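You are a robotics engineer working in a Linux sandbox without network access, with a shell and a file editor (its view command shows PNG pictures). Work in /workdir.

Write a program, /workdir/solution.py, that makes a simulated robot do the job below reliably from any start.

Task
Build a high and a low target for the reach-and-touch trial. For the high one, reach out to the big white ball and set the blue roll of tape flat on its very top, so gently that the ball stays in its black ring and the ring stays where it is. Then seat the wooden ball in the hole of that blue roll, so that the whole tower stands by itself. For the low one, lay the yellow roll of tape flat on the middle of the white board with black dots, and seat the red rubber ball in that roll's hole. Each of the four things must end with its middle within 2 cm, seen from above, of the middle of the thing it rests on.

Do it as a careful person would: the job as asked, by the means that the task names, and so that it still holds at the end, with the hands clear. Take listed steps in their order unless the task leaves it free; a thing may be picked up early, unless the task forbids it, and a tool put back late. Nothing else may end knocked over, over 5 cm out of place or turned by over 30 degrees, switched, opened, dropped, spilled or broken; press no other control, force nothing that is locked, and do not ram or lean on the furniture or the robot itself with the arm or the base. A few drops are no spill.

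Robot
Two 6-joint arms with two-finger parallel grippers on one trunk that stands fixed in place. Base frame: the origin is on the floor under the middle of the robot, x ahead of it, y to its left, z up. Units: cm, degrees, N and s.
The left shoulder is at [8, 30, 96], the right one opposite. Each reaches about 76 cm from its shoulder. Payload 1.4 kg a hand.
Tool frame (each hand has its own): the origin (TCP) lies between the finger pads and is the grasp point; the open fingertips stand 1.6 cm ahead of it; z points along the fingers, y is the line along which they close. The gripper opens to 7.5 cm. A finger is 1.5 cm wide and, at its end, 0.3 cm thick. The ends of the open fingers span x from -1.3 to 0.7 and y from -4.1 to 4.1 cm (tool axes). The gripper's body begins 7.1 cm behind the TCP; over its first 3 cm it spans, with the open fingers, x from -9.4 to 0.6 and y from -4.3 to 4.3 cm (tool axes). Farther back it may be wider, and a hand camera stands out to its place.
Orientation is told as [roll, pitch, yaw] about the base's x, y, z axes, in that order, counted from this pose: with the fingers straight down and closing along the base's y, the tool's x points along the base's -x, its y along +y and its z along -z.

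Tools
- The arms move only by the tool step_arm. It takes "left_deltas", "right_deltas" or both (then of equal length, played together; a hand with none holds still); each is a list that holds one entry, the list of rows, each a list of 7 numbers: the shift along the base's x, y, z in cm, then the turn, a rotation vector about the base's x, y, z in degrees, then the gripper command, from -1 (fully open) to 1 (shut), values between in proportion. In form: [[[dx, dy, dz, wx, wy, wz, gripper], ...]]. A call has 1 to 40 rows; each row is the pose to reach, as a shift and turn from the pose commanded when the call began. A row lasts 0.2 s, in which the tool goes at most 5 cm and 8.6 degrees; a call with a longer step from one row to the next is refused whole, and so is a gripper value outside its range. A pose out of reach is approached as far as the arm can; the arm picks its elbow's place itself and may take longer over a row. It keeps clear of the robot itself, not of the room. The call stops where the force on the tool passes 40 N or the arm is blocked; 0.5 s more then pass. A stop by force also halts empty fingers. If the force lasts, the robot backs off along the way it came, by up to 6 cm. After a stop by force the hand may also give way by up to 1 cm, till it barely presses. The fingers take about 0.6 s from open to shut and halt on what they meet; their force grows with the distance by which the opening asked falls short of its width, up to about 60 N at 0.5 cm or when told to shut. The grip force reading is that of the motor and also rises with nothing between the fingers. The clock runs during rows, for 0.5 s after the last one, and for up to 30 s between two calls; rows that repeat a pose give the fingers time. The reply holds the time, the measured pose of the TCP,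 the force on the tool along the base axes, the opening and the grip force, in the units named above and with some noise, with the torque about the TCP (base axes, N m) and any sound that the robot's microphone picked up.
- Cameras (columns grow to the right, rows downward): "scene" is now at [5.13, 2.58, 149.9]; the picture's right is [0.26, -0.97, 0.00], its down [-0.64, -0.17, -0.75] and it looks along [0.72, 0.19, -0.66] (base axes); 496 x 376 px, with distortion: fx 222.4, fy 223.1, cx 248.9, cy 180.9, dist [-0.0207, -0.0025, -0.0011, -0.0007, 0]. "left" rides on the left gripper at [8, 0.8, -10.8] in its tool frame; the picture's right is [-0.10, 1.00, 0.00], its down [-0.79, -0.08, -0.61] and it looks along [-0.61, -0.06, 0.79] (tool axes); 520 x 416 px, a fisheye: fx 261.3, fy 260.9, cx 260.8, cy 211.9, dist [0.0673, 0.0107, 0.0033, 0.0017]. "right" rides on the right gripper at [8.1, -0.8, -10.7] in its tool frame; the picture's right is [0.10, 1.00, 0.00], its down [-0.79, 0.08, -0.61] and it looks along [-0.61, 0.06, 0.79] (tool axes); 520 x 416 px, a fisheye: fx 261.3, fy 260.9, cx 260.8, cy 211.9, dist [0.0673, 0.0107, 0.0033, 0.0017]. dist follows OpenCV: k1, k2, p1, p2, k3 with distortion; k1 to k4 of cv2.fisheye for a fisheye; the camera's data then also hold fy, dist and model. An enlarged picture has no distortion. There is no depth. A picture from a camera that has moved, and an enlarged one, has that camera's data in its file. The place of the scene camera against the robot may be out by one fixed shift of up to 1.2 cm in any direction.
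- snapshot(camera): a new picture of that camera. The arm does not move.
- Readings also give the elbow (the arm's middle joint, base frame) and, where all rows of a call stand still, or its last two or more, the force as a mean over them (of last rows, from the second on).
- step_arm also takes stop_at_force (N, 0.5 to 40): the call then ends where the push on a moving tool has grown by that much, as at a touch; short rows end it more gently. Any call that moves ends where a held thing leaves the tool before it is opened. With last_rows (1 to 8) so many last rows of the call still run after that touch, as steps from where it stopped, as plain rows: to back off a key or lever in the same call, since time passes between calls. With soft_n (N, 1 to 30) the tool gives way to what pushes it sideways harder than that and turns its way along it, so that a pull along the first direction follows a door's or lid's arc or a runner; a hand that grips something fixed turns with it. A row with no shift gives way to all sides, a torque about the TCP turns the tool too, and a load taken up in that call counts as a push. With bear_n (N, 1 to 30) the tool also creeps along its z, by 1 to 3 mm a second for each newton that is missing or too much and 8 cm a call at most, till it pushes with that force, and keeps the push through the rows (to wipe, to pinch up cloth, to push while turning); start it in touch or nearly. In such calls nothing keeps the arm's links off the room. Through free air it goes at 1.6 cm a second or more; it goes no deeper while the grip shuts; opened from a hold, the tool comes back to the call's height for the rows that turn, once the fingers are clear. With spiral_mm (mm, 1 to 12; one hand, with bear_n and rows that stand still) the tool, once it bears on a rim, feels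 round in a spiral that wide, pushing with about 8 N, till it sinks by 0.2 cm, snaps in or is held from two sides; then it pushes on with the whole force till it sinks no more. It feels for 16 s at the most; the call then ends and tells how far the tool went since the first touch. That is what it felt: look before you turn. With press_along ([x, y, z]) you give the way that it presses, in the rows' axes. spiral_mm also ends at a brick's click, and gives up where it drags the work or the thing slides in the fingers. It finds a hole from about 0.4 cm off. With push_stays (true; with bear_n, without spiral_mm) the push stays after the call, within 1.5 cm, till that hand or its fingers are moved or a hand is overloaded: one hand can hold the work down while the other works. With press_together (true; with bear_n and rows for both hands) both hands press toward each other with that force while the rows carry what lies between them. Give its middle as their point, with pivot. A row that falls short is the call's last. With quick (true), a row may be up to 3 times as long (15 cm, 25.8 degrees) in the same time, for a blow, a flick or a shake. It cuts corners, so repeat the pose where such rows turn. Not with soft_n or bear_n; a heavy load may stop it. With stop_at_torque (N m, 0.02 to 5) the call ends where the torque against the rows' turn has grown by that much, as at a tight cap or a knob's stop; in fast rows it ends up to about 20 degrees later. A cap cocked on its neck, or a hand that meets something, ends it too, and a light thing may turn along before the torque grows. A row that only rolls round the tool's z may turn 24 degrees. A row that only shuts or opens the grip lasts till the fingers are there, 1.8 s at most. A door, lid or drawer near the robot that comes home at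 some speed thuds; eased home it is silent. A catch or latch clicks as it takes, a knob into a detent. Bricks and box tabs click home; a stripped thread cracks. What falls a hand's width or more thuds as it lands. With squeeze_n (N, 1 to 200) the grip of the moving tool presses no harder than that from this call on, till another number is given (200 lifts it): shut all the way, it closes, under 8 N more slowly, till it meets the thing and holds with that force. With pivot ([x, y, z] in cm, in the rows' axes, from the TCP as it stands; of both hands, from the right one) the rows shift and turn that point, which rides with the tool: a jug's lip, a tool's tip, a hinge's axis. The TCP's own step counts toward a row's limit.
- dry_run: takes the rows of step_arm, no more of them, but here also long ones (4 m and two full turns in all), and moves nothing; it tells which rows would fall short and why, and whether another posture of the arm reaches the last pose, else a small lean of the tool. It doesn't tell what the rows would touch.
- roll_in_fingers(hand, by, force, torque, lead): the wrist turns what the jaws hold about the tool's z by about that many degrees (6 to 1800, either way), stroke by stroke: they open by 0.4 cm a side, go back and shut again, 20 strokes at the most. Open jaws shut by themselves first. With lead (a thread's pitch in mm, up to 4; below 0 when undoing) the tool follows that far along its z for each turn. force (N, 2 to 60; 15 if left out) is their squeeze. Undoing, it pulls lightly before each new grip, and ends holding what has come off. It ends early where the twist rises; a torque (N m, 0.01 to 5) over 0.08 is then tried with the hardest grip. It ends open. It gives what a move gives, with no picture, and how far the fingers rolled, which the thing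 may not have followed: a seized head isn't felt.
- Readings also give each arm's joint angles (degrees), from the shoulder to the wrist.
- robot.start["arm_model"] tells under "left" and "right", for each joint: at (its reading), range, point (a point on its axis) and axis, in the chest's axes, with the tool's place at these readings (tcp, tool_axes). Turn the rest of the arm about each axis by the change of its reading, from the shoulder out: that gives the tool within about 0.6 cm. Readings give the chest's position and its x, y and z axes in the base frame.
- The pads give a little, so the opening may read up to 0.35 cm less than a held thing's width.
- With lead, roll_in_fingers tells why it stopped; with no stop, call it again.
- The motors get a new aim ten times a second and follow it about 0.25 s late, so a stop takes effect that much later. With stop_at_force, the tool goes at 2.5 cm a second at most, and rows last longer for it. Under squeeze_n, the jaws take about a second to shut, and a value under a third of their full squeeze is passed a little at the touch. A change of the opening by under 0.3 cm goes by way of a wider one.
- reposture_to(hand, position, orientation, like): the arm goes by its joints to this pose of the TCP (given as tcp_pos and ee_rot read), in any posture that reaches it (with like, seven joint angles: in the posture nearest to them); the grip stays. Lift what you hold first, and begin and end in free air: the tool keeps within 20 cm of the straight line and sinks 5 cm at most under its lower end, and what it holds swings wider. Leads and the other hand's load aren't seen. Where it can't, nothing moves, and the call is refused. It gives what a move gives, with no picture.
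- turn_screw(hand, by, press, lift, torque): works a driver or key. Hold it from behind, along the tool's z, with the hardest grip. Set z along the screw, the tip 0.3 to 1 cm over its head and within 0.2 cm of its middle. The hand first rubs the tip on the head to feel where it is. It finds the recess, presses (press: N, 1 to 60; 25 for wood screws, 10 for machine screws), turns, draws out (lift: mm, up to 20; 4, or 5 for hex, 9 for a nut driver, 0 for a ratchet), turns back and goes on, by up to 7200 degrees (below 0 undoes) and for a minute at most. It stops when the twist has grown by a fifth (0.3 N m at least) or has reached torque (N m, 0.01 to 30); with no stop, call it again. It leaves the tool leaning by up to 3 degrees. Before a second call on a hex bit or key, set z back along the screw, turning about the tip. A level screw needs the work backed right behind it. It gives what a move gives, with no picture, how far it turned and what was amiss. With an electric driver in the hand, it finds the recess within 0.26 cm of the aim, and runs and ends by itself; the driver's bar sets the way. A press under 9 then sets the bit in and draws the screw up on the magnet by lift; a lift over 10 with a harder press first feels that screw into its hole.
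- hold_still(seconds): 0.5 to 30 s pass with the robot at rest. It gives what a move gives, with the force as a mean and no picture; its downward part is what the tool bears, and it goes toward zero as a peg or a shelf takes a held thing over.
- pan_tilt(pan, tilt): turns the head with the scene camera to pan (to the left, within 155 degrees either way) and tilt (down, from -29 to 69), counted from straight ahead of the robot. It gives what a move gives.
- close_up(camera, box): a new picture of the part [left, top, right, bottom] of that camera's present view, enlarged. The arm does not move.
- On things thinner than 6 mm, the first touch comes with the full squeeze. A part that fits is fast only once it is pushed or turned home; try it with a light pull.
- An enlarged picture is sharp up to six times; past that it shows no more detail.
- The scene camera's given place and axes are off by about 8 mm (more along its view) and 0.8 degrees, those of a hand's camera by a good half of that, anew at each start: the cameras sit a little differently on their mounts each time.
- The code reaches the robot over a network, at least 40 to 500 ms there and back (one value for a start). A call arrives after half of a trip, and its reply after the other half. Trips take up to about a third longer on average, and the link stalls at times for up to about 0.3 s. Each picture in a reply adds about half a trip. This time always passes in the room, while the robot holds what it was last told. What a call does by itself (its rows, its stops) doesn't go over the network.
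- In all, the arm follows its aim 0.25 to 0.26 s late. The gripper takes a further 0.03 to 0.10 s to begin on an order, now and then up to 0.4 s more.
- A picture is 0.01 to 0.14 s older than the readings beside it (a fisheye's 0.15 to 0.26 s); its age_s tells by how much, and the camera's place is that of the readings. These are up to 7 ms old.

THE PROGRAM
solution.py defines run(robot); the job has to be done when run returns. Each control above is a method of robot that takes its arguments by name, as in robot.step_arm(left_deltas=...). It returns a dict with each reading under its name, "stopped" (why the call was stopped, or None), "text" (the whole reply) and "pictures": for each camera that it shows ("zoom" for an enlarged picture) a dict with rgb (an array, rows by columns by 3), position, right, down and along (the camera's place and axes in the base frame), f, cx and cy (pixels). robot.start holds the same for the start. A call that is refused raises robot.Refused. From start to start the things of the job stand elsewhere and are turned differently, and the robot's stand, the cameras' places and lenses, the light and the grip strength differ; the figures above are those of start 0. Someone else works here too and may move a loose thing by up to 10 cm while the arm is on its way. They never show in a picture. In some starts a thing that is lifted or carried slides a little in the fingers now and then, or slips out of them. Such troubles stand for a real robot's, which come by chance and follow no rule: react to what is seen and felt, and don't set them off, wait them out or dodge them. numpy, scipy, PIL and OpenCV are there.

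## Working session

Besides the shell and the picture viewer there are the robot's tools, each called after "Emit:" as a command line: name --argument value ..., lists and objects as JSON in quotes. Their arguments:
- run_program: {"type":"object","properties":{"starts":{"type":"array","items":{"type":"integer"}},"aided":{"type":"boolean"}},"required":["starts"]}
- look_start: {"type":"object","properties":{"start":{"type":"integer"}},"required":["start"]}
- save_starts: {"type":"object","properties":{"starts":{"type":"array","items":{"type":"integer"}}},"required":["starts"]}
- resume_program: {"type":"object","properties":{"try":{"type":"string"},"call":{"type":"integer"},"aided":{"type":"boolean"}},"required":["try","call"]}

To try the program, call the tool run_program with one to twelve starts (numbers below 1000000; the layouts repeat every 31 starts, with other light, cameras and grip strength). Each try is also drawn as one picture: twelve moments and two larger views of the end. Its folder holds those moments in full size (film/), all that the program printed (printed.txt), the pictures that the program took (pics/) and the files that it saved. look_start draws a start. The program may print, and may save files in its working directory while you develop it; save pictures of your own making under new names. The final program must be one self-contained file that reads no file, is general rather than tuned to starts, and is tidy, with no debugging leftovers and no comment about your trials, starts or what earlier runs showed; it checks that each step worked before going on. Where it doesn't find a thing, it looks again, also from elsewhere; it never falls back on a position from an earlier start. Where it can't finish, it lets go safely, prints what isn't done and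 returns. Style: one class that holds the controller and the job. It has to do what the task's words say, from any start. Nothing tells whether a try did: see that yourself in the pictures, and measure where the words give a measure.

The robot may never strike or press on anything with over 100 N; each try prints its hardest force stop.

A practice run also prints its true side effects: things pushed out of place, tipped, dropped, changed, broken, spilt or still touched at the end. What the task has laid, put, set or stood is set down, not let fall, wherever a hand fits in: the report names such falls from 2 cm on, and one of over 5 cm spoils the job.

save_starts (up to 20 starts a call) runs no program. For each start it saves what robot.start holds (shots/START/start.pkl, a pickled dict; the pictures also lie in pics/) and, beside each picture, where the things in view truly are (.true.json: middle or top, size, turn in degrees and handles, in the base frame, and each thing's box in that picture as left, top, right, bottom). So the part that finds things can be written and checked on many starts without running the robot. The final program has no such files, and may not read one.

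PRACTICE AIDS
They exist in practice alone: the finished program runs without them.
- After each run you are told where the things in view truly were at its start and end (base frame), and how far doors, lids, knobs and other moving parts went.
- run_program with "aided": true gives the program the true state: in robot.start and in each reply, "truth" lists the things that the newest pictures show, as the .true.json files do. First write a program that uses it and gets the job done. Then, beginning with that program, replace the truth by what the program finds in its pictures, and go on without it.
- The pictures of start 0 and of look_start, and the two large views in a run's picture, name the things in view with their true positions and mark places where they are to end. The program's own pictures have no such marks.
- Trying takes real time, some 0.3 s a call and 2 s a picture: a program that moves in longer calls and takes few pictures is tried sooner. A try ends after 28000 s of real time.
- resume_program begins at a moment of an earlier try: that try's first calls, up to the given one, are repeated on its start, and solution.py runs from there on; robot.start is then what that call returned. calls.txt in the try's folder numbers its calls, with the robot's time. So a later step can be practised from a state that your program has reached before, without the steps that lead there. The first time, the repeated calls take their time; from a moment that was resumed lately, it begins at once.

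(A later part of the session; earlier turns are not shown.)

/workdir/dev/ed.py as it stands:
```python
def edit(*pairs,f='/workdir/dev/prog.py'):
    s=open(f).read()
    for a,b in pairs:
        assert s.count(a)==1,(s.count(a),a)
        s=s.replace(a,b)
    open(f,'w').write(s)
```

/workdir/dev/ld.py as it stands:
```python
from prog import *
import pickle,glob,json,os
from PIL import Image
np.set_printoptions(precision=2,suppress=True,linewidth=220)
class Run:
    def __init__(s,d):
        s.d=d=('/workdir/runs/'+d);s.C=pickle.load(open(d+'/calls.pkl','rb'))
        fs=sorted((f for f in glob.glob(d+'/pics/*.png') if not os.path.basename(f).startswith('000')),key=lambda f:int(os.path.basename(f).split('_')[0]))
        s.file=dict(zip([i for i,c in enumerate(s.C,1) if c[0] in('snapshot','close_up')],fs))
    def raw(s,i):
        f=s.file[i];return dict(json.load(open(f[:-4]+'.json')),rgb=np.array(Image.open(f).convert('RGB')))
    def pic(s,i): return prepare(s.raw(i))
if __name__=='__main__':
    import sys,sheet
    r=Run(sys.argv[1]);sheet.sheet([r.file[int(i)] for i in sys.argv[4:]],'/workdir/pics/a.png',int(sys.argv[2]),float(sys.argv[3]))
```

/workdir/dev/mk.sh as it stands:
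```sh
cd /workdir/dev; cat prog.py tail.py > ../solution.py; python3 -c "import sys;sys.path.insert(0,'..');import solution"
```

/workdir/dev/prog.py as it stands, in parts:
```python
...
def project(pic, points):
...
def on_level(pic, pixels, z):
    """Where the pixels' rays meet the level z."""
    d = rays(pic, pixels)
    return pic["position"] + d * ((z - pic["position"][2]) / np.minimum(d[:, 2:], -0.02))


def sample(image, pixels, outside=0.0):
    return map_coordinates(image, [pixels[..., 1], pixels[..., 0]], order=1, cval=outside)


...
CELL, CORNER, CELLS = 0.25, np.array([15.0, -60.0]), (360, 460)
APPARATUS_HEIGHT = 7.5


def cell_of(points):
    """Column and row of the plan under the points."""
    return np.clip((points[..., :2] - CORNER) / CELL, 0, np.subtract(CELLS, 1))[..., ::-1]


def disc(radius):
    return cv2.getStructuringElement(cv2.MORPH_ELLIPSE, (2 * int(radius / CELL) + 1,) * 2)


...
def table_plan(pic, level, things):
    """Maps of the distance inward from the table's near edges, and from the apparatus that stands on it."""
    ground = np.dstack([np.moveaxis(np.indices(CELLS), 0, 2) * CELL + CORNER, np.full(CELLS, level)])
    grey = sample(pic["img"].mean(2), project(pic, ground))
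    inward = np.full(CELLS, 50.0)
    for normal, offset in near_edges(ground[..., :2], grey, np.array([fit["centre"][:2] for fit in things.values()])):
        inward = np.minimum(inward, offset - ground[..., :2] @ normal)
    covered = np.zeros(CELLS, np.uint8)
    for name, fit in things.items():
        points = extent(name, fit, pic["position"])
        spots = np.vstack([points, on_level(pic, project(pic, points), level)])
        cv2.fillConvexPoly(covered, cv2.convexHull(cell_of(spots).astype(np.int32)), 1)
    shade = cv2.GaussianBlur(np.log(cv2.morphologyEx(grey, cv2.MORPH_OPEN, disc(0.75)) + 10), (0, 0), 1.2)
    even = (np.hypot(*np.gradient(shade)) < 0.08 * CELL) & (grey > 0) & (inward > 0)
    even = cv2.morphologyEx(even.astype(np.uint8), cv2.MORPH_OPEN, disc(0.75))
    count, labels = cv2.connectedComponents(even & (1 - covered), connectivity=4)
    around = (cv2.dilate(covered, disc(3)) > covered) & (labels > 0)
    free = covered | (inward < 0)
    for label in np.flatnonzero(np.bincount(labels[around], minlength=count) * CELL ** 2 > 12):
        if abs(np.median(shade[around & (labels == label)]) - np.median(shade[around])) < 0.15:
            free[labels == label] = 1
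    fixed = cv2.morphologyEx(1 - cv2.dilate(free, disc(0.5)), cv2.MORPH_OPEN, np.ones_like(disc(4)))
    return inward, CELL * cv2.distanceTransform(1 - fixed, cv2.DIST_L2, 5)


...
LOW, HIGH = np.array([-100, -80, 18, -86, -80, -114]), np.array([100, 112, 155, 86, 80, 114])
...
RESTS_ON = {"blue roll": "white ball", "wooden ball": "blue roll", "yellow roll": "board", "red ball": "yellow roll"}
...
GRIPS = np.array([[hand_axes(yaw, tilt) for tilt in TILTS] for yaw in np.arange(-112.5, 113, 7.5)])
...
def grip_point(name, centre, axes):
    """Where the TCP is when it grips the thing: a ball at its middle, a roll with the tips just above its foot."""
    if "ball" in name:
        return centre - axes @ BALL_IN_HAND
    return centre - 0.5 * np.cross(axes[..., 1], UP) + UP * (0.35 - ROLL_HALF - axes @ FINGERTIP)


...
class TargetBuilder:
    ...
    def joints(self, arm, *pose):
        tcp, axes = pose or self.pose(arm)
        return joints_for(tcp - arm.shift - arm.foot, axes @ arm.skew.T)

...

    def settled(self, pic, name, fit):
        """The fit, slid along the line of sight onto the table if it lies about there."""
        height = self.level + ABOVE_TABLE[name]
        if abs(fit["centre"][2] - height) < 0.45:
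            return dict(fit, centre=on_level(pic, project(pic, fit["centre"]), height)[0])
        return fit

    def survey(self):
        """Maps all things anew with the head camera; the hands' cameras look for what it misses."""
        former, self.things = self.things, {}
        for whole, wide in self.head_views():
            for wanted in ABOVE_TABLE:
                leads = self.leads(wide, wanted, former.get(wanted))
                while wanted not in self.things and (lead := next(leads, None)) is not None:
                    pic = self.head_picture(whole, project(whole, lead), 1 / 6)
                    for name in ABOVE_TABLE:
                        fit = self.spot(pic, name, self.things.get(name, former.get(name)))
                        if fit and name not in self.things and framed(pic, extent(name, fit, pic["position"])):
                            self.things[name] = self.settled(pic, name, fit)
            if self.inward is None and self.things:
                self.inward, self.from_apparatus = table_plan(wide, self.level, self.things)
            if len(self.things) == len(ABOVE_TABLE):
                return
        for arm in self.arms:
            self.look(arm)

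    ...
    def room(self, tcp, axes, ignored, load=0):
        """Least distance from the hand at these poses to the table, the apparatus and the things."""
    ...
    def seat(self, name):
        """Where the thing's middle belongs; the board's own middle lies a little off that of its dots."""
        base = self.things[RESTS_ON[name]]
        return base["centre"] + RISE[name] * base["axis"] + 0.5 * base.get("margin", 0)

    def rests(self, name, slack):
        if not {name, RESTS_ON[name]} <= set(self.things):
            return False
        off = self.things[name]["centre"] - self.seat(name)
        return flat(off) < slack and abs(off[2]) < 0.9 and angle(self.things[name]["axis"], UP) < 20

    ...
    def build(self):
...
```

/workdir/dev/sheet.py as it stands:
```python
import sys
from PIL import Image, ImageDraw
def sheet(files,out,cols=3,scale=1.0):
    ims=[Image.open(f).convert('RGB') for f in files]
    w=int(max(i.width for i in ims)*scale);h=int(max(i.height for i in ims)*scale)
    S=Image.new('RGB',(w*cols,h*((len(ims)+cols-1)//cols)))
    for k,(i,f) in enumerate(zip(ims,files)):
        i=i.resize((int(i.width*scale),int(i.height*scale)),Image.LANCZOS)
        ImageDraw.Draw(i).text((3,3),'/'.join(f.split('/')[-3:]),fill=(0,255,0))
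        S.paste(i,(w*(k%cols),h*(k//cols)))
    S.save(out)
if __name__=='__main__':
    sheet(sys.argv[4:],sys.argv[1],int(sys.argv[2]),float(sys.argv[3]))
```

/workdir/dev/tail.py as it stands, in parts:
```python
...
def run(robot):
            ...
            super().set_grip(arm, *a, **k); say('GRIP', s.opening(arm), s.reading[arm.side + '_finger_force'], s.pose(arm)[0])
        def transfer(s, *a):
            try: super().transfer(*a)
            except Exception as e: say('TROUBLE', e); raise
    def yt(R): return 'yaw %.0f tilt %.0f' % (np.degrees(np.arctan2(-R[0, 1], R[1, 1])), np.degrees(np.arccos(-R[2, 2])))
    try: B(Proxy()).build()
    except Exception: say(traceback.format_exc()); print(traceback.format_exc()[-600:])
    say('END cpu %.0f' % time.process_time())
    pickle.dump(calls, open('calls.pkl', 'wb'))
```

```bash
cd /workdir && cut -c1-200 runs/008_start0/log.txt | awk '/SURVEY/{n++} !(n>=3 && n<5 && /hit [01].* \(.err/)' | sed 's/  */ /g'
```

```text
[14 14s] SURVEY level 85.59 missing set()
[14 14s] wooden ball [45.62 -6.48 88.09] ax [0. 0.] hit 1.00 ('err', array([-0.01, 0.02, 0. ])) 
[14 14s] blue roll [ 54.98 -17.12 86.54] ax [-0. 0.] hit 0.94 ('err', array([-0.06, -0.01, 0.05])) 
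[14 14s] red ball [42.69 20.54 88.59] ax [0. 0.] hit 1.00 ('err', array([ 0.06, 0.04, -0. ])) 
[14 14s] yellow roll [53.89 16.39 86.54] ax [-0. -0.] hit 0.99 ('err', array([ 0.06, -0.01, 0.05])) 
[14 14s] white ball [ 71.63 -21.57 90.79] ax [0. 0.] hit 0.93 ('err', array([-0. , -0.07, 0. ])) 
[14 14s] board [55.13 3.5 86.19] ax [0. 0.] hit 1.00 [-1. 0. 0.] ('err', array([0., 0., 0.])) 
[15 14s] look left tcp [ 35.12 44.54 103.58] skew [ 0.74 0.48 -2.14] shift [0.08 0.59 0.68] mh 0.95 w 7.5 
[15 14s] wo[ 0.02 -0.37 -0.16]0.99 re[-0.14 0.14 0.05]1.00 bl[ 1.84 -4.33 -1.21]0.73 ye[ 0.35 -0.2 -0.11]0.90
[16 14s] look right tcp [ 34.92 -44.15 103.79] skew [0.34 0.68 1.28] shift [-0.12 -0.08 0.93] mh 0.99 w 7.5 
[16 14s] wo[ 0.14 0.6 -0.24]1.00 re[ 0.12 1.51 -0.23]0.92 bl[ 0.33 0.2 -0.21]0.94 ye[ 0.59 1.6 -0.53]0.86 wh[-0.19 -0.44 0.17]0.82
[16 14s] ROUTE blue roll right yaw 22 tilt 60 spot None cpu 0.1
[16 14s] HOME None -> blue roll yaw 22 tilt 60 [ 54.51 -17.31 87.21] q [ 12.16 26.33 108.52 -28.85 9.35 6.39] room 2.4
[18 21s] look right tcp [ 51.01 -18.48 92.59] skew [0.77 0.38 1.31] shift [0.26 0.32 0.65] mh 0.99 w 7.5 
[18 21s] wo[-0.11 -0.09 0.06]0.83 bl[ 0.04 -0.01 -0.03]1.00
[19 24s] reach [ 54.55 -17.32 89.98] err [-0.15 0.11 -0.04] [ 0.15 -0.19 -0.34] calls 1
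[20 24s] look right tcp [ 54.42 -17.23 89.9 ] skew [0.72 0.35 1.34] shift [0.28 0.3 0.6 ] mh 0.99 w 7.5 
[20 24s] bl[-0.01 0.01 0.02]1.00
[21 27s] reach [ 54.54 -17.31 87.21] err [ 0.13 -0.13 -0.02] [-0. -0.3 -0.15] calls 1
[22 27s] look right tcp [ 54.56 -17.32 87.19] skew [0.83 0.29 1.26] shift [0.18 0.43 0.6 ] mh 0.99 w 7.5 
[22 27s] bl[ 0.08 -0.09 0. ]0.91
[22 27s] HOMED True [ 0.05 -0.08 0.02]
[23 30s] TRUE blue roll [ 54.4 -17.5 86. ] moved [0. 0.1 0.1]
[23 30s] GRIP 6.12 17.7 [ 54.58 -17.33 87.1 ]
[24 33s] TRUE blue roll [ 50.6 -19. 91.3] moved [-3.8 -1.5 5.3]
[25 33s] look right tcp [ 50.89 -18.65 92.52] skew [1.03 0.21 1.41] shift [0.21 0.52 0.59] mh 0.99 w 6.12 load [ 0.3 -0. 0.66] tilt 60.8 side -0.1 hit 0.97
[25 33s] wo[-0.03 -0.07 0.01]0.87
[25 33s] HOME blue roll -> white ball yaw 7 tilt 60 [ 71.21 -21.63 97.04] q [ 6.53 47.8 45.82 12.43 1.88 1.89] room 7.8
[26 38s] TRUE blue roll [ 66.9 -22.5 101.3] moved [16.3 -3.5 10. ]
[27 38s] look right tcp [ 67.26 -22.16 102.47] skew [0.74 0. 1.56] shift [0.32 0.67 0.49] mh 0.99 w 6.12 load [0.34 0.01 0.61] tilt 60.7 side -0.1 hit 0.88
[27 38s] wh[-0.03 -0.04 0.03]0.64
[28 41s] TRUE blue roll [ 70.9 -22.2 98.9] moved [ 4. 0.3 -2.4]
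[28 41s] reach [ 71.24 -21.66 99.87] err [-0. 0.13 0.17] [0.11 0.1 0.11] calls 1
[29 41s] look right tcp [ 71.26 -21.78 100.01] skew [ 0.62 -0.01 1.39] shift [0.34 0.42 0.47] mh 0.99 w 6.12 load [0.31 0.01 0.63] tilt 60.4 side -0.1 hit 0.91
[29 41s] wh[-0.01 0.09 0.01]0.62
[30 43s] TRUE blue roll [ 70.8 -22.2 96.5] moved [-0.1 0. -2.4]
[31 44s] TRUE blue roll [ 71. -21.9 96.9] moved [0.2 0.3 0.4]
[31 44s] reach [ 71.21 -21.58 98.06] err [0.09 0.11 0.1 ] [-0.08 -0.46 -0.05] calls 2
[32 44s] look right tcp [ 71.29 -21.46 98.08] skew [ 0.62 -0.06 1.41] shift [0.33 0.43 0.4 ] mh 0.99 w 6.12 load [0.31 0.01 0.64] tilt 60.5 side -0.1 hit 0.96
[32 44s] wh[-0. -0.01 0.05]0.57
[33 46s] TRUE blue roll [ 71. -21.8 95.9] moved [ 0. 0.1 -1. ]
[33 46s] TRUE white ball [ 71. -22. 90.3] moved [0. 0. 0.1]
[33 46s] reach [ 71.2 -21.59 97.11] err [ 0.16 -0.09 -0.09] [-0.06 -0.71 -0.05] calls 1
[34 46s] look right tcp [ 71.35 -21.54 97.08] skew [0.72 0. 1.28] shift [0.32 0.57 0.45] mh 0.99 w 6.12 load [0.31 0.01 0.59] tilt 59.9 side -0.2 hit 0.93
[34 46s] wh[ 0.02 -0.14 -0.06]0.50
[34 46s] HOMED True [-0.1 -0.18 -0.04]
[35 48s] TRUE white ball [ 71. -22. 90.2] moved [ 0. 0. -0.1]
[35 48s] GRIP 7.5 0.0 [ 71.17 -21.56 96.73]
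[46 60s] SURVEY level 85.59 missing set()
[46 60s] wooden ball [45.62 -6.49 88.09] ax [0. 0.] hit 1.00 ('err', array([-0.03, 0.01, 0. ])) 
[46 60s] red ball [42.7 20.54 88.59] ax [0. 0.] hit 1.00 ('err', array([0.05, 0.03, 0. ])) 
[46 60s] blue roll [ 71.84 -21.47 96.3 ] ax [0. 0.03] hit 0.99 ('err', array([ 0.2 , -0.18, -0.19])) ('seat off', array([ 0.19, 0.09, -0.14]))
[46 60s] white ball [ 71.65 -21.57 90.79] ax [0. 0.] hit 0.69 ('err', array([ 0. , -0.07, 0. ])) 
[46 60s] yellow roll [53.89 16.39 86.54] ax [-0. -0.] hit 1.00 ('err', array([ 0.05, -0.02, 0.05])) 
[46 60s] board [55.15 3.51 86.19] ax [0. 0.] hit 1.00 [-1. 0. 0.] ('err', array([0., 0., 0.])) 
[46 60s] ROUTE wooden ball right yaw 30 tilt 30 spot None cpu 0.1
[46 60s] HOME None -> wooden ball yaw 30 tilt 30 [45.41 -6.61 88.3 ] q [30.15 25.54 85.28 25.42 0.65 1.15] room 6.4
[48 67s] look right tcp [41.71 -9.01 93.98] skew [ 1.02 -0.18 1.3 ] shift [0.38 0.36 0.61] mh 0.99 w 7.5 
[48 67s] wo[-0.02 -0.01 -0.02]1.00 re[ 0.01 0.27 -0.05]1.00 bl[ 0.43 -0.08 -0.07]0.74 wh[-0.1 -0.01 0.06]0.51
[49 71s] reach [45.4 -6.62 91.08] err [0.04 0.23 0.21] [ 0.26 -0.05 -0.09] calls 1
[50 71s] look right tcp [45.43 -6.37 91.24] skew [ 1.08 -0.2 1.41] shift [0.37 0.38 0.56] mh 0.99 w 7.5 
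[50 71s] wo[-0.01 0.04 -0.04]0.98 re[-0.03 0.1 0.03]1.00 bl[ 0.44 -0.14 0.1 ]0.93 bo[-0.06 -0.05 -0.02]1.00
[51 74s] reach [45.39 -6.58 88.24] err [-0.15 -0.09 -0.05] [-0.23 0.1 -0.41] calls 1
[52 74s] look right tcp [45.2 -6.61 88.16] skew [ 0.93 -0.09 1.37] shift [0.33 0.45 0.53] mh 0.99 w 7.5 
[52 74s] wo[ 0.01 -0.02 -0.02]0.99 re[ 0.01 0.06 -0.01]1.00 bl[ 0.36 -0.19 0.14]0.79
[52 74s] HOMED True [0.2 0.01 0.06]
[53 77s] GRIP 4.88 17.7 [45.27 -6.64 88.04]
[54 81s] TRUE wooden ball [41.6 -9.1 92.9] moved [-3.4 -2.1 5.4]
[55 81s] look right tcp [41.87 -8.72 93.44] skew [ 0.98 -0.07 1.32] shift [0.31 0.49 0.51] mh 0.99 w 4.88 load [-0.29 0.01 0.23] tilt -180.0 side 0.0 hit 0.70
[55 81s] re[-0.03 0.05 0.01]1.00 bl[ 0.36 -0.12 -0.02]0.83
[55 81s] HOME wooden ball -> blue roll yaw 7 tilt 65 [ 71.52 -21.44 98.89] q [ 6.74 44.84 50.26 6.22 1.67 1.64] room 8.4
[56 88s] TRUE wooden ball [ 67. -21.8 103.9] moved [ 25.4 -12.7 11. ]
[57 88s] look right tcp [ 67.42 -21.5 104.25] skew [ 0.91 -0.11 1.4 ] shift [0.33 0.6 0.39] mh 0.99 w 4.88 load [-0.27 0.01 0.17] tilt -180.0 side 0.0 hit 0.87
[57 88s] bl[-0.01 -0.03 0.03]1.00
[58 91s] TRUE wooden ball [ 71.2 -22. 101.5] moved [ 4.2 -0.2 -2.4]
[58 91s] reach [ 71.54 -21.47 101.72] err [ 0.03 -0.22 0.12] [ 0.22 -0.09 -0.07] calls 1
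[59 91s] look right tcp [ 71.65 -21.7 101.8 ] skew [ 0.91 -0.14 1.4 ] shift [0.4 0.59 0.35] mh 0.99 w 4.88 load [-0.28 0.01 0.18] tilt -180.0 side 0.0 hit 0.86
[59 91s] bl[-0.03 0. 0.01]1.00
[60 93s] TRUE wooden ball [ 71.1 -22. 99.4] moved [-0.1 0. -2.1]
[60 93s] reach [ 71.5 -21.46 99.92] err [-0.03 0.02 -0.14] [-0.01 0.24 0.18] calls 1
[61 93s] look right tcp [ 71.48 -21.59 99.77] skew [ 0.83 -0.16 1.46] shift [0.42 0.44 0.34] mh 0.99 w 4.88 load [-0.25 -0. 0.15] tilt -180.0 side 0.0 hit 0.70
[61 93s] bl[-0.01 0.11 0.01]0.89
[62 95s] TRUE wooden ball [ 71.1 -21.9 99.4] moved [0. 0.1 0. ]
[62 95s] reach [ 71.57 -21.33 99.95] err [-0.09 -0.1 -0.22] [-0.11 0.3 -0.05] calls 1
[63 95s] look right tcp [ 71.48 -21.45 99.75] skew [ 0.83 -0.16 1.46] shift [0.42 0.42 0.36] mh 0.99 w 4.88 load [-0.25 -0. 0.15] tilt -180.0 side 0.0 hit 0.70
[63 95s] bl[ 0.01 0.02 -0.04]0.91
[64 96s] TRUE wooden ball [ 71.2 -21.7 99.2] moved [ 0.1 0.2 -0.2]
[65 98s] TRUE blue roll [ 71.2 -21.8 95.9] moved [0.2 0. 0. ]
[65 98s] TRUE wooden ball [ 71.3 -21.7 98.6] moved [ 0.1 0. -0.6]
[65 98s] reach [ 71.6 -21.32 98.91] err [ 0.17 -0.06 -0.01] [ 0.18 -0.97 -0.15] calls 2
[66 98s] look right tcp [ 71.67 -21.35 98.89] skew [ 0.86 -0.22 1.45] shift [0.32 0.46 0.35] mh 0.99 w 4.88 load [-0.25 -0. 0.15] tilt -180.0 side 0.0 hit 0.70
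[66 98s] bl[ 0.12 -0.04 0.02]0.79
[66 98s] HOMED True [0.07 0. 0.04]
[67 99s] TRUE wooden ball [ 71.3 -21.6 98.6] moved [0. 0.1 0. ]
[67 99s] GRIP 7.5 0.0 [ 71.59 -21.34 98.78]
[77 111s] SURVEY level 85.59 missing set()
[77 111s] ROUTE yellow roll left yaw 7 tilt 30 spot None cpu 0.1
[77 111s] HOME None -> yellow roll yaw 7 tilt 30 [53.4 16.33 87.54] q [-19.69 36.58 70.05 32.27 14.08 21.8 ] room 2.3
[79 118s] look left tcp [49.94 16.34 92.53] skew [-0.56 1.44 -0.68] shift [0.59 0.94 0.26] mh 0.95 w 7.5 
[79 118s] wo[ 5.2 -5.52 0.61]0.54 re[-0. 0.03 0. ]0.57 ye[-0.02 -0.04 0.03]0.98 bo[-0.07 -0.07 0.07]1.00
[80 121s] reach [53.38 16.29 90.38] err [-0.21 -0.08 0.04] [ 0.32 -0.12 -0.13] calls 1
[81 121s] look left tcp [53.13 16.01 90.39] skew [-0.66 1.61 -0.62] shift [0.56 0.75 0.23] mh 0.95 w 7.5 
[81 121s] ye[0.03 0.12 0.01]0.98 bo[0.01 0.06 0.04]1.00
[82 123s] reach [53.4 16.41 90.38] err [ 0.12 -0.08 -0.04] [-0.27 0.08 0.16] calls 1
[83 123s] look left tcp [53.51 16.32 90.34] skew [-0.72 1.67 -0.58] shift [0.54 0.74 0.22] mh 0.95 w 7.5 
[83 123s] ye[ 0.02 -0.01 -0.01]0.94 bo[0.01 0.05 0.03]1.00
[84 125s] reach [53.43 16.4 87.57] err [-0.15 0.13 0.08] [-0.19 -0.05 0.15] calls 1
[85 125s] look left tcp [53.29 16.5 87.66] skew [-0.77 1.69 -0.57] shift [0.56 0.71 0.23] mh 0.95 w 7.5 
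[85 125s] ye[-0. -0.01 -0.02]0.93 bo[-0.02 0.04 0.02]1.00
[85 125s] HOMED True [ 0.14 -0.11 -0.1 ]
[86 128s] TRUE yellow roll [53.2 16. 85.9] moved [0. 0.1 0. ]
[86 128s] GRIP 6.12 17.8 [53.29 16.5 87.61]
[87 132s] TRUE yellow roll [49.2 15.8 91. ] moved [-4. -0.2 5.1]
[88 132s] look left tcp [49.3 16.19 92.65] skew [-0.87 1.66 -0.46] shift [0.62 0.87 0.16] mh 0.95 w 6.12 load [-0.02 -0.02 1.21] tilt 29.9 side -0.2 hit 0.92
[88 132s] wo[ 5.37 -5.76 0.31]0.54 re[-0. -0.01 0.04]0.63 bo[-0.1 -0.12 -0.02]1.00
[88 132s] HOME yellow roll -> board yaw -22 tilt 30 [54.08 3.76 88.18] q [-30.22 45.35 53.26 36.11 3.18 6.13] room 2.8
[89 136s] TRUE yellow roll [50.4 4.7 92.4] moved [ 1.2 -11.1 1.4]
[90 136s] look left tcp [50.47 5.4 93.98] skew [-0.72 1.97 -0.62] shift [0.66 1.06 0.11] mh 0.95 w 6.12 load [-0.03 -0.02 1.23] tilt 30.2 side 0.0 hit 0.94
[90 136s] bo[-0.02 -0.09 0.02]1.00
[91 139s] TRUE yellow roll [53.9 2.8 89.5] moved [ 3.5 -1.9 -2.9]
[91 139s] reach [54.05 3.68 91.02] err [0.12 0. 0.09] [-0.17 -0.28 -0.01] calls 1
[92 139s] look left tcp [54.06 3.54 91.12] skew [-0.6 2.03 -0.75] shift [0.55 0.92 0.12] mh 0.95 w 6.12 load [-0.02 -0.02 1.22] tilt 29.8 side -0.1 hit 0.93
[92 139s] bo[ 0.05 0.07 -0.01]1.00
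[93 141s] TRUE yellow roll [53.8 2.9 87.5] moved [-0.1 0.1 -2. ]
[93 141s] reach [54.11 3.74 89.21] err [-0.17 -0.07 -0.09] [0.02 0.14 0.14] calls 1
[94 141s] look left tcp [53.94 3.65 89.13] skew [-0.51 2.01 -0.81] shift [0.55 0.9 0.13] mh 0.95 w 6.12 load [-0.02 -0.02 1.22] tilt 29.8 side -0.1 hit 0.93
[94 141s] bo[-0. 0.01 -0. ]1.00
[95 143s] TRUE yellow roll [53.9 2.9 86.6] moved [ 0.1 0. -0.9]
[95 143s] reach [54.11 3.75 88.21] err [-0.04 -0.07 -0. ] [ 0.18 0.15 -0.2 ] calls 1
[96 143s] look left tcp [54.08 3.67 88.21] skew [-0.48 2.17 -0.82] shift [0.56 0.89 0.13] mh 0.95 w 6.12 load [-0.04 -0.02 1.24] tilt 29.8 side -0.3 hit 0.92
[96 143s] bo[ 0. 0.01 -0.01]1.00
[96 143s] HOMED True [ 0.01 0.1 -0.01]
[97 145s] TRUE yellow roll [54. 2.9 86.5] moved [ 0.1 0. -0.1]
[97 145s] GRIP 7.5 0.1 [54.16 3.74 88.06]
[106 157s] SURVEY level 85.59 missing set()
[106 157s] ROUTE red ball left yaw -15 tilt 30 spot None cpu 0.1
[106 157s] HOME None -> red ball yaw -15 tilt 30 [42.47 20.6 88.8 ] q [-16. 7.44 108.03 18.6 0.04 0.04] room 7.3
[108 162s] look left tcp [38.56 21.82 94.29] skew [-0.48 2.17 -0.82] shift [0.53 0.91 0.18] mh 0.95 w 7.5 
[108 162s] re[ 0. -0. -0.]1.00
[109 165s] reach [42.48 20.6 91.6 ] err [ 0.04 -0.17 0.15] [ 0.09 -0.27 0.16] calls 1
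[110 165s] look left tcp [42.51 20.43 91.74] skew [-0.5 2.16 -0.83] shift [0.53 0.9 0.17] mh 0.95 w 7.5 
[110 165s] re[0. 0. 0.]1.00
[112 169s] reach [42.48 20.6 88.8 ] err [ 0.16 -0.05 -0.01] [-0.18 0.01 0.06] calls 2
[113 169s] look left tcp [42.62 20.46 88.8 ] skew [-0.7 2.18 -0.79] shift [0.51 0.8 0.18] mh 0.95 w 7.5 
[113 169s] re[ 0.01 0.05 -0.01]1.00
[113 169s] HOMED True [-0.13 0.2 -0.01]
[114 172s] TRUE red ball [42. 19.8 88. ] moved [ 0. -0.2 0. ]
[114 172s] GRIP 5.92 18.0 [42.64 20.45 88.81]
[115 176s] TRUE red ball [37.8 21. 93.1] moved [-4.2 1.2 5.1]
[116 176s] look left tcp [38.4 21.49 93.96] skew [-0.7 2.18 -0.79] shift [0.51 0.8 0.18] mh 0.95 w 5.92 load [ 0.08 -0.01 0.22] tilt -180.0 side 0.0 hit 1.00
[116 176s] 
[116 176s] HOME red ball -> yellow roll yaw -30 tilt 30 [55.06 3.5 90.18] q [-29.11 47.11 45.86 41.11 -1.19 -1.53] room 2.5
[117 180s] TRUE red ball [51.2 5.6 94.8] moved [ 13.4 -15.4 1.7]
[118 180s] look left tcp [52. 6.16 95.47] skew [-0.6 2.25 -1.42] shift [ 0.8 1.16 -0.07] mh 0.95 w 5.92 load [ 0.09 -0.01 0.19] tilt -180.0 side 0.0 hit 0.93
[118 180s] ye[-0.28 -0.05 0.33]0.67 bo[ 0.13 0.07 -0.17]1.00
[119 183s] TRUE red ball [54.1 2.8 92.6] moved [ 2.9 -2.8 -2.2]
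[119 183s] reach [54.85 3.45 93.29] err [ 0.06 -0.07 0.03] [-0.05 -0.15 0.09] calls 1
[120 183s] look left tcp [54.84 3.37 93.34] skew [-0.61 2.2 -1.59] shift [ 0.73 1.15 -0.06] mh 0.95 w 5.92 load [ 0.09 -0.01 0.19] tilt -180.0 side 0.0 hit 0.87
[120 183s] ye[-0.08 -0.01 0.11]0.79 bo[ 0.1 0.02 -0.11]1.00
[121 186s] TRUE red ball [53.8 2.9 90.1] moved [-0.3 0.1 -2.5]
[122 187s] TRUE red ball [54.1 2.8 91.2] moved [ 0.3 -0.1 1.1]
[123 188s] TRUE red ball [53.8 2.9 90.5] moved [-0.3 0.1 -0.7]
[123 188s] reach [54.73 3.45 91.61] err [-0.12 0.01 -0.25] [ 0.14 0.14 -0.21] calls 3
[124 188s] look left tcp [54.55 3.46 91.33] skew [-0.61 2.16 -1.6 ] shift [ 0.68 1.15 -0.08] mh 0.95 w 5.92 load [ 0.1 -0.01 0.19] tilt -180.0 side 0.0 hit 0.94
[124 188s] ye[-0.04 -0. 0.08]0.55 bo[ 0.06 0.02 -0.04]1.00
[125 190s] TRUE red ball [53.9 2.8 90.1] moved [ 0.1 -0.1 -0.4]
[125 190s] reach [54.7 3.44 90.69] err [-0.07 -0.01 0.09] [-0.14 0.03 0.1 ] calls 1
[126 190s] look left tcp [54.61 3.39 90.84] skew [-0.62 2.14 -1.62] shift [ 0.66 1.11 -0.02] mh 0.95 w 5.92 load [ 0.09 -0.01 0.2 ] tilt -180.0 side 0.0 hit 0.96
[126 190s] ye[-0.01 0.02 -0.05]0.51 bo[ 0.04 0.05 -0.06]1.00
[126 190s] HOMED True [ 0.07 0.07 -0.2 ]
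[127 192s] TRUE red ball [54. 2.9 89.9] moved [ 0.1 0.1 -0.2]
[127 192s] GRIP 7.5 0.0 [54.89 3.24 90.97]
[135 204s] SURVEY level 85.59 missing set()
[135 204s] wooden ball [ 72.27 -21.33 98.95] ax [0. 0.] hit 0.73 ('err', array([ 0.34, -0.23, -0.25])) ('seat off', array([ 0.27, -0.08, -0.14]))
[135 204s] blue roll [ 71.94 -21.38 96.33] ax [0.02 0.04] hit 0.63 ('err', array([ 0.11, -0.08, -0.16])) ('seat off', array([ 0.35, 0.19, -0.11]))
[135 204s] white ball [ 71.59 -21.57 90.79] ax [0. 0.] hit 0.60 ('err', array([-0.05, -0.07, 0. ])) 
[135 204s] red ball [54.64 3.42 90.5 ] ax [0. 0.] hit 0.92 ('err', array([0.01, 0.02, 0.01])) ('seat off', array([-0.41, -0.04, 0.55]))
[135 204s] yellow roll [55.08 3.46 86.54] ax [-0.01 -0. ] hit 0.44 ('err', array([ 0.45, 0.07, -0.55])) ('seat off', array([ 0.45, -0.03, -0.6 ]))
[135 204s] board [55.13 3.5 86.19] ax [0. 0.] hit 1.00 [-1. 0. 0.] ('err', array([0., 0., 0.])) 
[135 204s] END cpu 13
```

View /workdir/runs/008_start0/film.png

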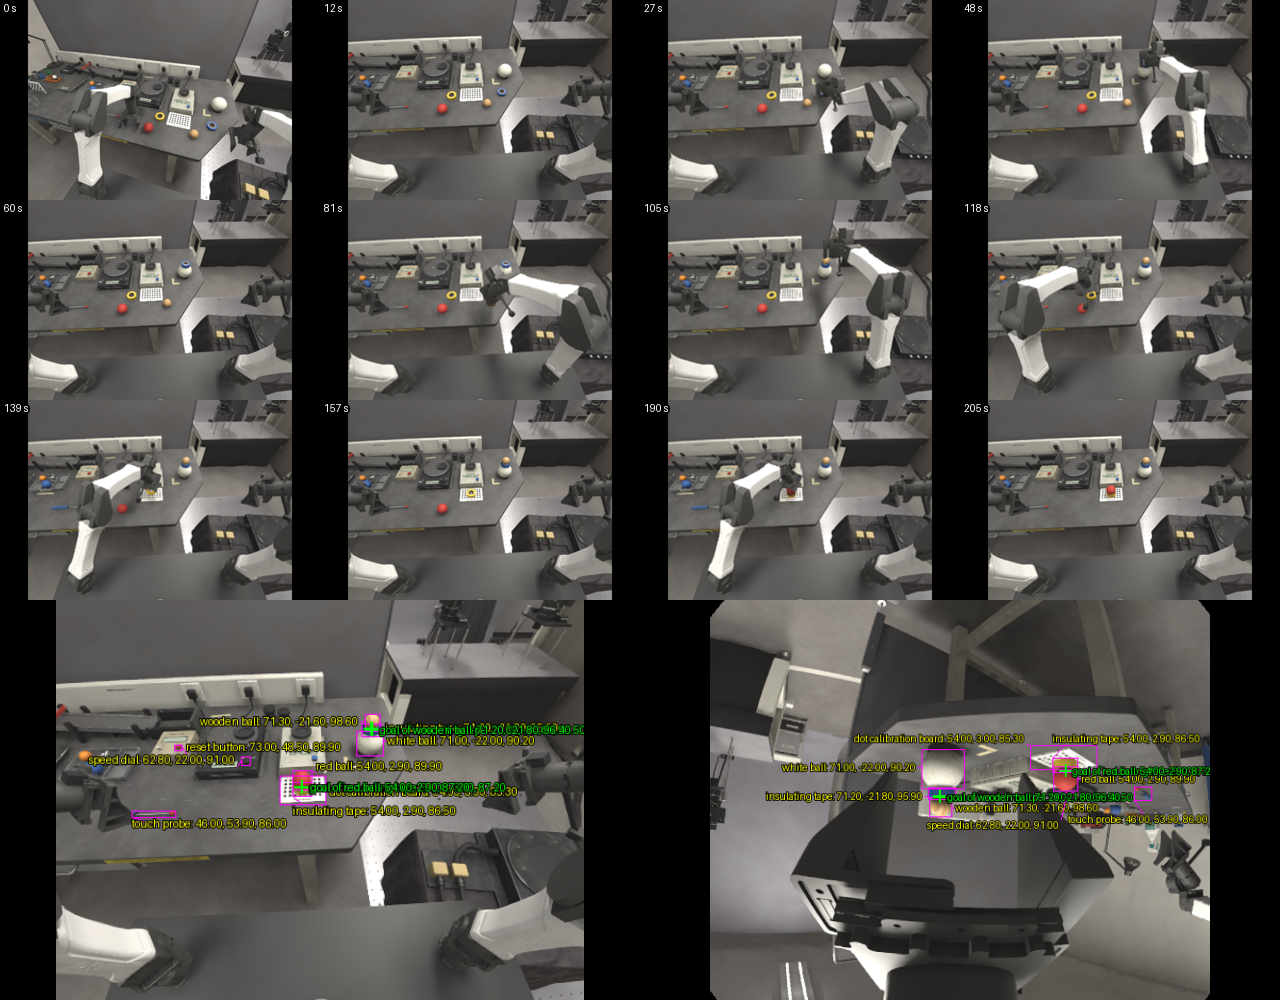

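```bash
cd /workdir/dev && cat >> ld.py <<'E'
class Replay:
    Refused=ValueError
    def __init__(s,d):
        s.r=Run(d);s.i=0
        f=s.r.d+'/start.pkl'
        s.start=pickle.load(open(f if os.path.exists(f) else f'/workdir/shots/{d.split("start")[1]}/start.pkl','rb'))
    def __getattr__(s,name):
        def f(**k):
            s.i+=1;n,kk,r=s.r.C[s.i-1];assert n==name,(s.i,n,name)
            if s.i in s.r.file: r=dict(r,pictures={'zoom' if n=='close_up' else k['camera']:s.r.raw(s.i)})
            return r
        return f
class Stop(Exception): pass
def first_state(d):
    class B(TargetBuilder):
        def transfer(s,*a): raise Stop
    b=B(Replay(d))
    try: b.build()
    except Stop: pass
    return b
E
python3 - <<'E'
from ld import *
b=first_state('008_start13')
c=b.things['blue roll']['centre'];print(c,sample(b.from_apparatus,cell_of(c[None])))
p=grip_point('blue roll',c,GRIPS)
np.set_printoptions(precision=1)
print(np.c_[np.arange(-112.5,113,7.5),b.room(p,GRIPS,{'blue roll'})[:,:11],np.minimum(b.joints(b.arms[1],p,GRIPS)-LOW,HIGH-b.joints(b.arms[1],p,GRIPS)).min(-1)[:,:11:2]][8:])
import sheet;r=b.robot.r
P=r.pic(9);P['axes']=b.levelling@P['axes']
g=np.dstack([np.moveaxis(np.indices(CELLS),0,2)*CELL+CORNER,np.full(CELLS,b.level)])
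im=np.dstack([sample(P['img'][...,c],project(P,g)) for c in(2,1,0)]).astype(np.uint8);im=cv2.resize(im,None,fx=3,fy=3)
cv2.drawContours(im,cv2.findContours(cv2.resize((b.from_apparatus==0).astype(np.uint8),None,fx=3,fy=3),cv2.RETR_LIST,1)[0],-1,(0,0,255))
cv2.imwrite('../pics/b.png',im[300:800,400:1000][::-1,::-1]);sheet.sheet(['../pics/b.png',r.file[12],'../runs/005_start4/pics/045_right.png'],'../pics/a.png',3,1)
E
```

```text
[63.61 -5.18 84.25] [3.68]
[[-52.5  -0.7  -1.   -1.   -1.   -1.   -1.   -1.   -1.   -1.   -1.2  -1.3 -18.  -18.  -18.  -18.  -18.  -18. ]
 [-45.   -1.   -1.   -1.   -1.   -1.   -1.   -1.   -1.   -1.   -1.2  -1.3 -18.  -18.  -18.  -18.  -18.  -18. ]
 [-37.5  -1.2  -1.   -1.   -1.   -1.   -1.   -1.   -1.   -1.   -1.2  -1.3 -18.  -18.  -18.  -18.  -18.  -18. ]
 [-30.   -1.3  -1.   -1.   -1.   -1.   -1.   -1.   -1.   -1.   -1.2  -1.3 -18.  -18.  -18.  -18.  -18.    6.7]
 [-22.5  -1.1  -1.   -1.   -1.   -1.   -1.   -1.   -1.   -1.   -1.2  -1.3 -18.  -18.  -18.  -18.  -14.2  19.9]
 [-15.   -1.   -1.   -1.   -1.   -1.   -1.   -1.   -1.   -1.   -1.2  -1.3 -18.  -18.  -18.  -18.    4.5  28.2]
 [ -7.5  -1.   -1.   -1.   -1.   -1.   -1.   -1.   -1.   -1.   -1.2  -1.3 -18.  -18.  -18.  -18.   11.9  33.8]
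 [  0.   -1.   -1.   -1.   -1.   -1.   -1.   -1.   -1.   -1.   -1.2  -1.3 -18.  -18.  -18.  -18.   16.2  37.6]
 [  7.5  -1.   -1.   -1.   -1.   -1.   -1.   -1.   -1.   -1.   -1.1  -1.  -18.  -18.  -18.  -18.   18.5  39.8]
 [ 15.   -1.   -1.   -1.   -1.   -1.   -1.   -1.   -1.   -0.9  -0.8  -0.7 -18.  -18.  -18.  -18.   19.2  40.8]
 [ 22.5  -1.   -1.   -1.   -1.   -1.   -1.   -0.7  -0.6  -0.6  -0.6  -0.6 -18.  -18.  -18.  -18.   18.4  40.5]
 [ 30.   -1.   -1.   -1.   -1.   -0.9  -0.9  -0.7  -0.6  -0.6  -0.6  -0.6 -18.  -18.  -18.  -18.   16.   38.9]
 [ 37.5  -1.   -1.   -0.9  -0.9  -0.9  -0.9  -0.7  -0.6  -0.6  -0.5  -0.4 -18.  -18.  -18.  -18.   11.6  35.9]
 [ 45.   -1.   -0.9  -0.9  -0.9  -0.9  -0.9  -0.7  -0.6  -0.5  -0.3  -0.1 -18.  -18.  -18.  -18.    4.3  31.5]
 [ 52.5  -1.   -0.9  -0.9  -0.9  -0.9  -0.9  -0.7  -0.6  -0.4  -0.7  -0.9 -18.  -18.  -18.  -18.  -14.1  25. ]
 [ 60.   -1.   -0.9  -0.9  -0.9  -0.9  -0.9  -0.7  -0.2  -0.7  -1.1  -1.5 -18.  -18.  -18.  -18.  -18.   15.5]
 [ 67.5  -1.   -0.9  -0.9  -0.9  -0.9  -0.7  -0.3  -0.1  -0.7  -1.2  -1.7 -18.  -18.  -18.  -18.  -18.   -1.5]
 [ 75.   -1.   -0.9  -0.9  -0.9  -0.7  -0.2   0.3   0.2  -0.4  -1.   -1.6 -18.  -18.  -18.  -18.  -18.  -18. ]
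 [ 82.5  -1.   -0.9  -0.9  -0.6  -0.2  -0.2  -0.5  -0.6  -0.5  -0.6  -1.2 -18.  -18.  -18.  -18.  -18.  -18. ]
 [ 90.   -1.   -0.9  -0.5  -0.2  -0.9  -1.5  -1.9  -2.1  -2.1  -1.8  -1.8 -18.  -18.  -18.  -18.  -18.  -18. ]
 [ 97.5  -1.   -0.9  -0.9  -1.   -1.8  -2.6  -3.2  -3.6  -3.5  -3.3  -3.4 -18.  -18.  -18.  -18.  -18.  -18. ]
 [105.   -1.   -0.9  -0.9  -1.4  -2.4  -3.3  -4.1  -4.6  -4.6  -4.6  -4.8 -18.  -18.  -18.  -18.  -18.  -18. ]
 [112.5  -1.   -0.9  -0.9  -1.4  -2.4  -3.3  -4.2  -4.7  -4.7  -4.9  -5.3 -18.  -18.  -18.  -18.  -18.  -18. ]]
```

View /workdir/pics/a.png

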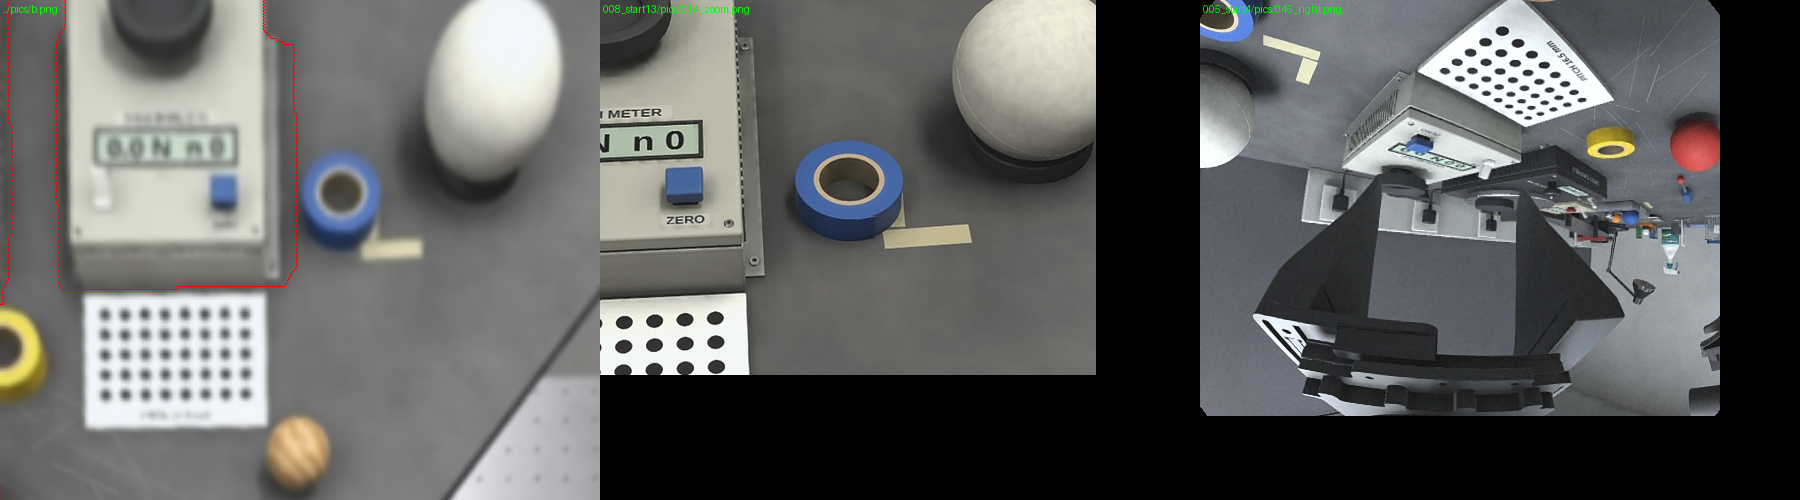

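```bash
cd /workdir/dev && python3 - <<'E'
from ed import edit
edit(("APPARATUS_HEIGHT = 7.5\n","APPARATUS_HEIGHT, SHADOW = 6.5, 1.25\n"),
("    return inward, CELL * cv2.distanceTransform(1 - fixed, cv2.DIST_L2, 5)","    return inward, CELL * cv2.distanceTransform(1 - cv2.erode(fixed, disc(SHADOW)), cv2.DIST_L2, 5)"),
('''    def settled(self, pic, name, fit):
        """The fit, slid along the line of sight onto the table if it lies about there."""
        height = self.level + ABOVE_TABLE[name]
        if abs(fit["centre"][2] - height) < 0.45:
            return dict(fit, centre=on_level(pic, project(pic, fit["centre"]), height)[0])
        return fit
''','''    def settle(self, pic):
        """Slides each thing along the line of sight onto what it stands on, if it is about at that height."""
        for name in (name for name in reversed(ABOVE_TABLE) if name in self.things):
            centre = self.things[name]["centre"]
            height = self.seat(name)[2] if self.rests(name, 3) else self.level + ABOVE_TABLE[name]
            if abs(centre[2] - height) < (0.9 if self.rests(name, 3) else 0.4):
                self.things[name]["centre"] = on_level(pic, project(pic, centre), height)[0]
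'''),
("self.things[name] = self.settled(pic, name, fit)\n","self.things[name] = fit\n            self.settle(whole)\n"),
("if not {name, RESTS_ON[name]} <= set(self.things):","if not {name, RESTS_ON.get(name)} <= set(self.things):"),
)
edit(("    pickle.dump(calls,","    pickle.dump(robot.start, open('start.pkl', 'wb'))\n    pickle.dump(calls,"),f='tail.py')
E
sh mk.sh; cat > brief.sh <<'E'
for d in "$@"; do echo "== $d"; grep -E "ROUTE|TROUBLE|REPLY|STRAY|HOMED False|Error|missing \{" $d/log.txt | sed -E 's/  */ /g; s/skew.*STRAY/STRAY/; s/ cpu.*//; s/ spot None//' | cut -c1-200; done
E
```

```text
(no output)
```

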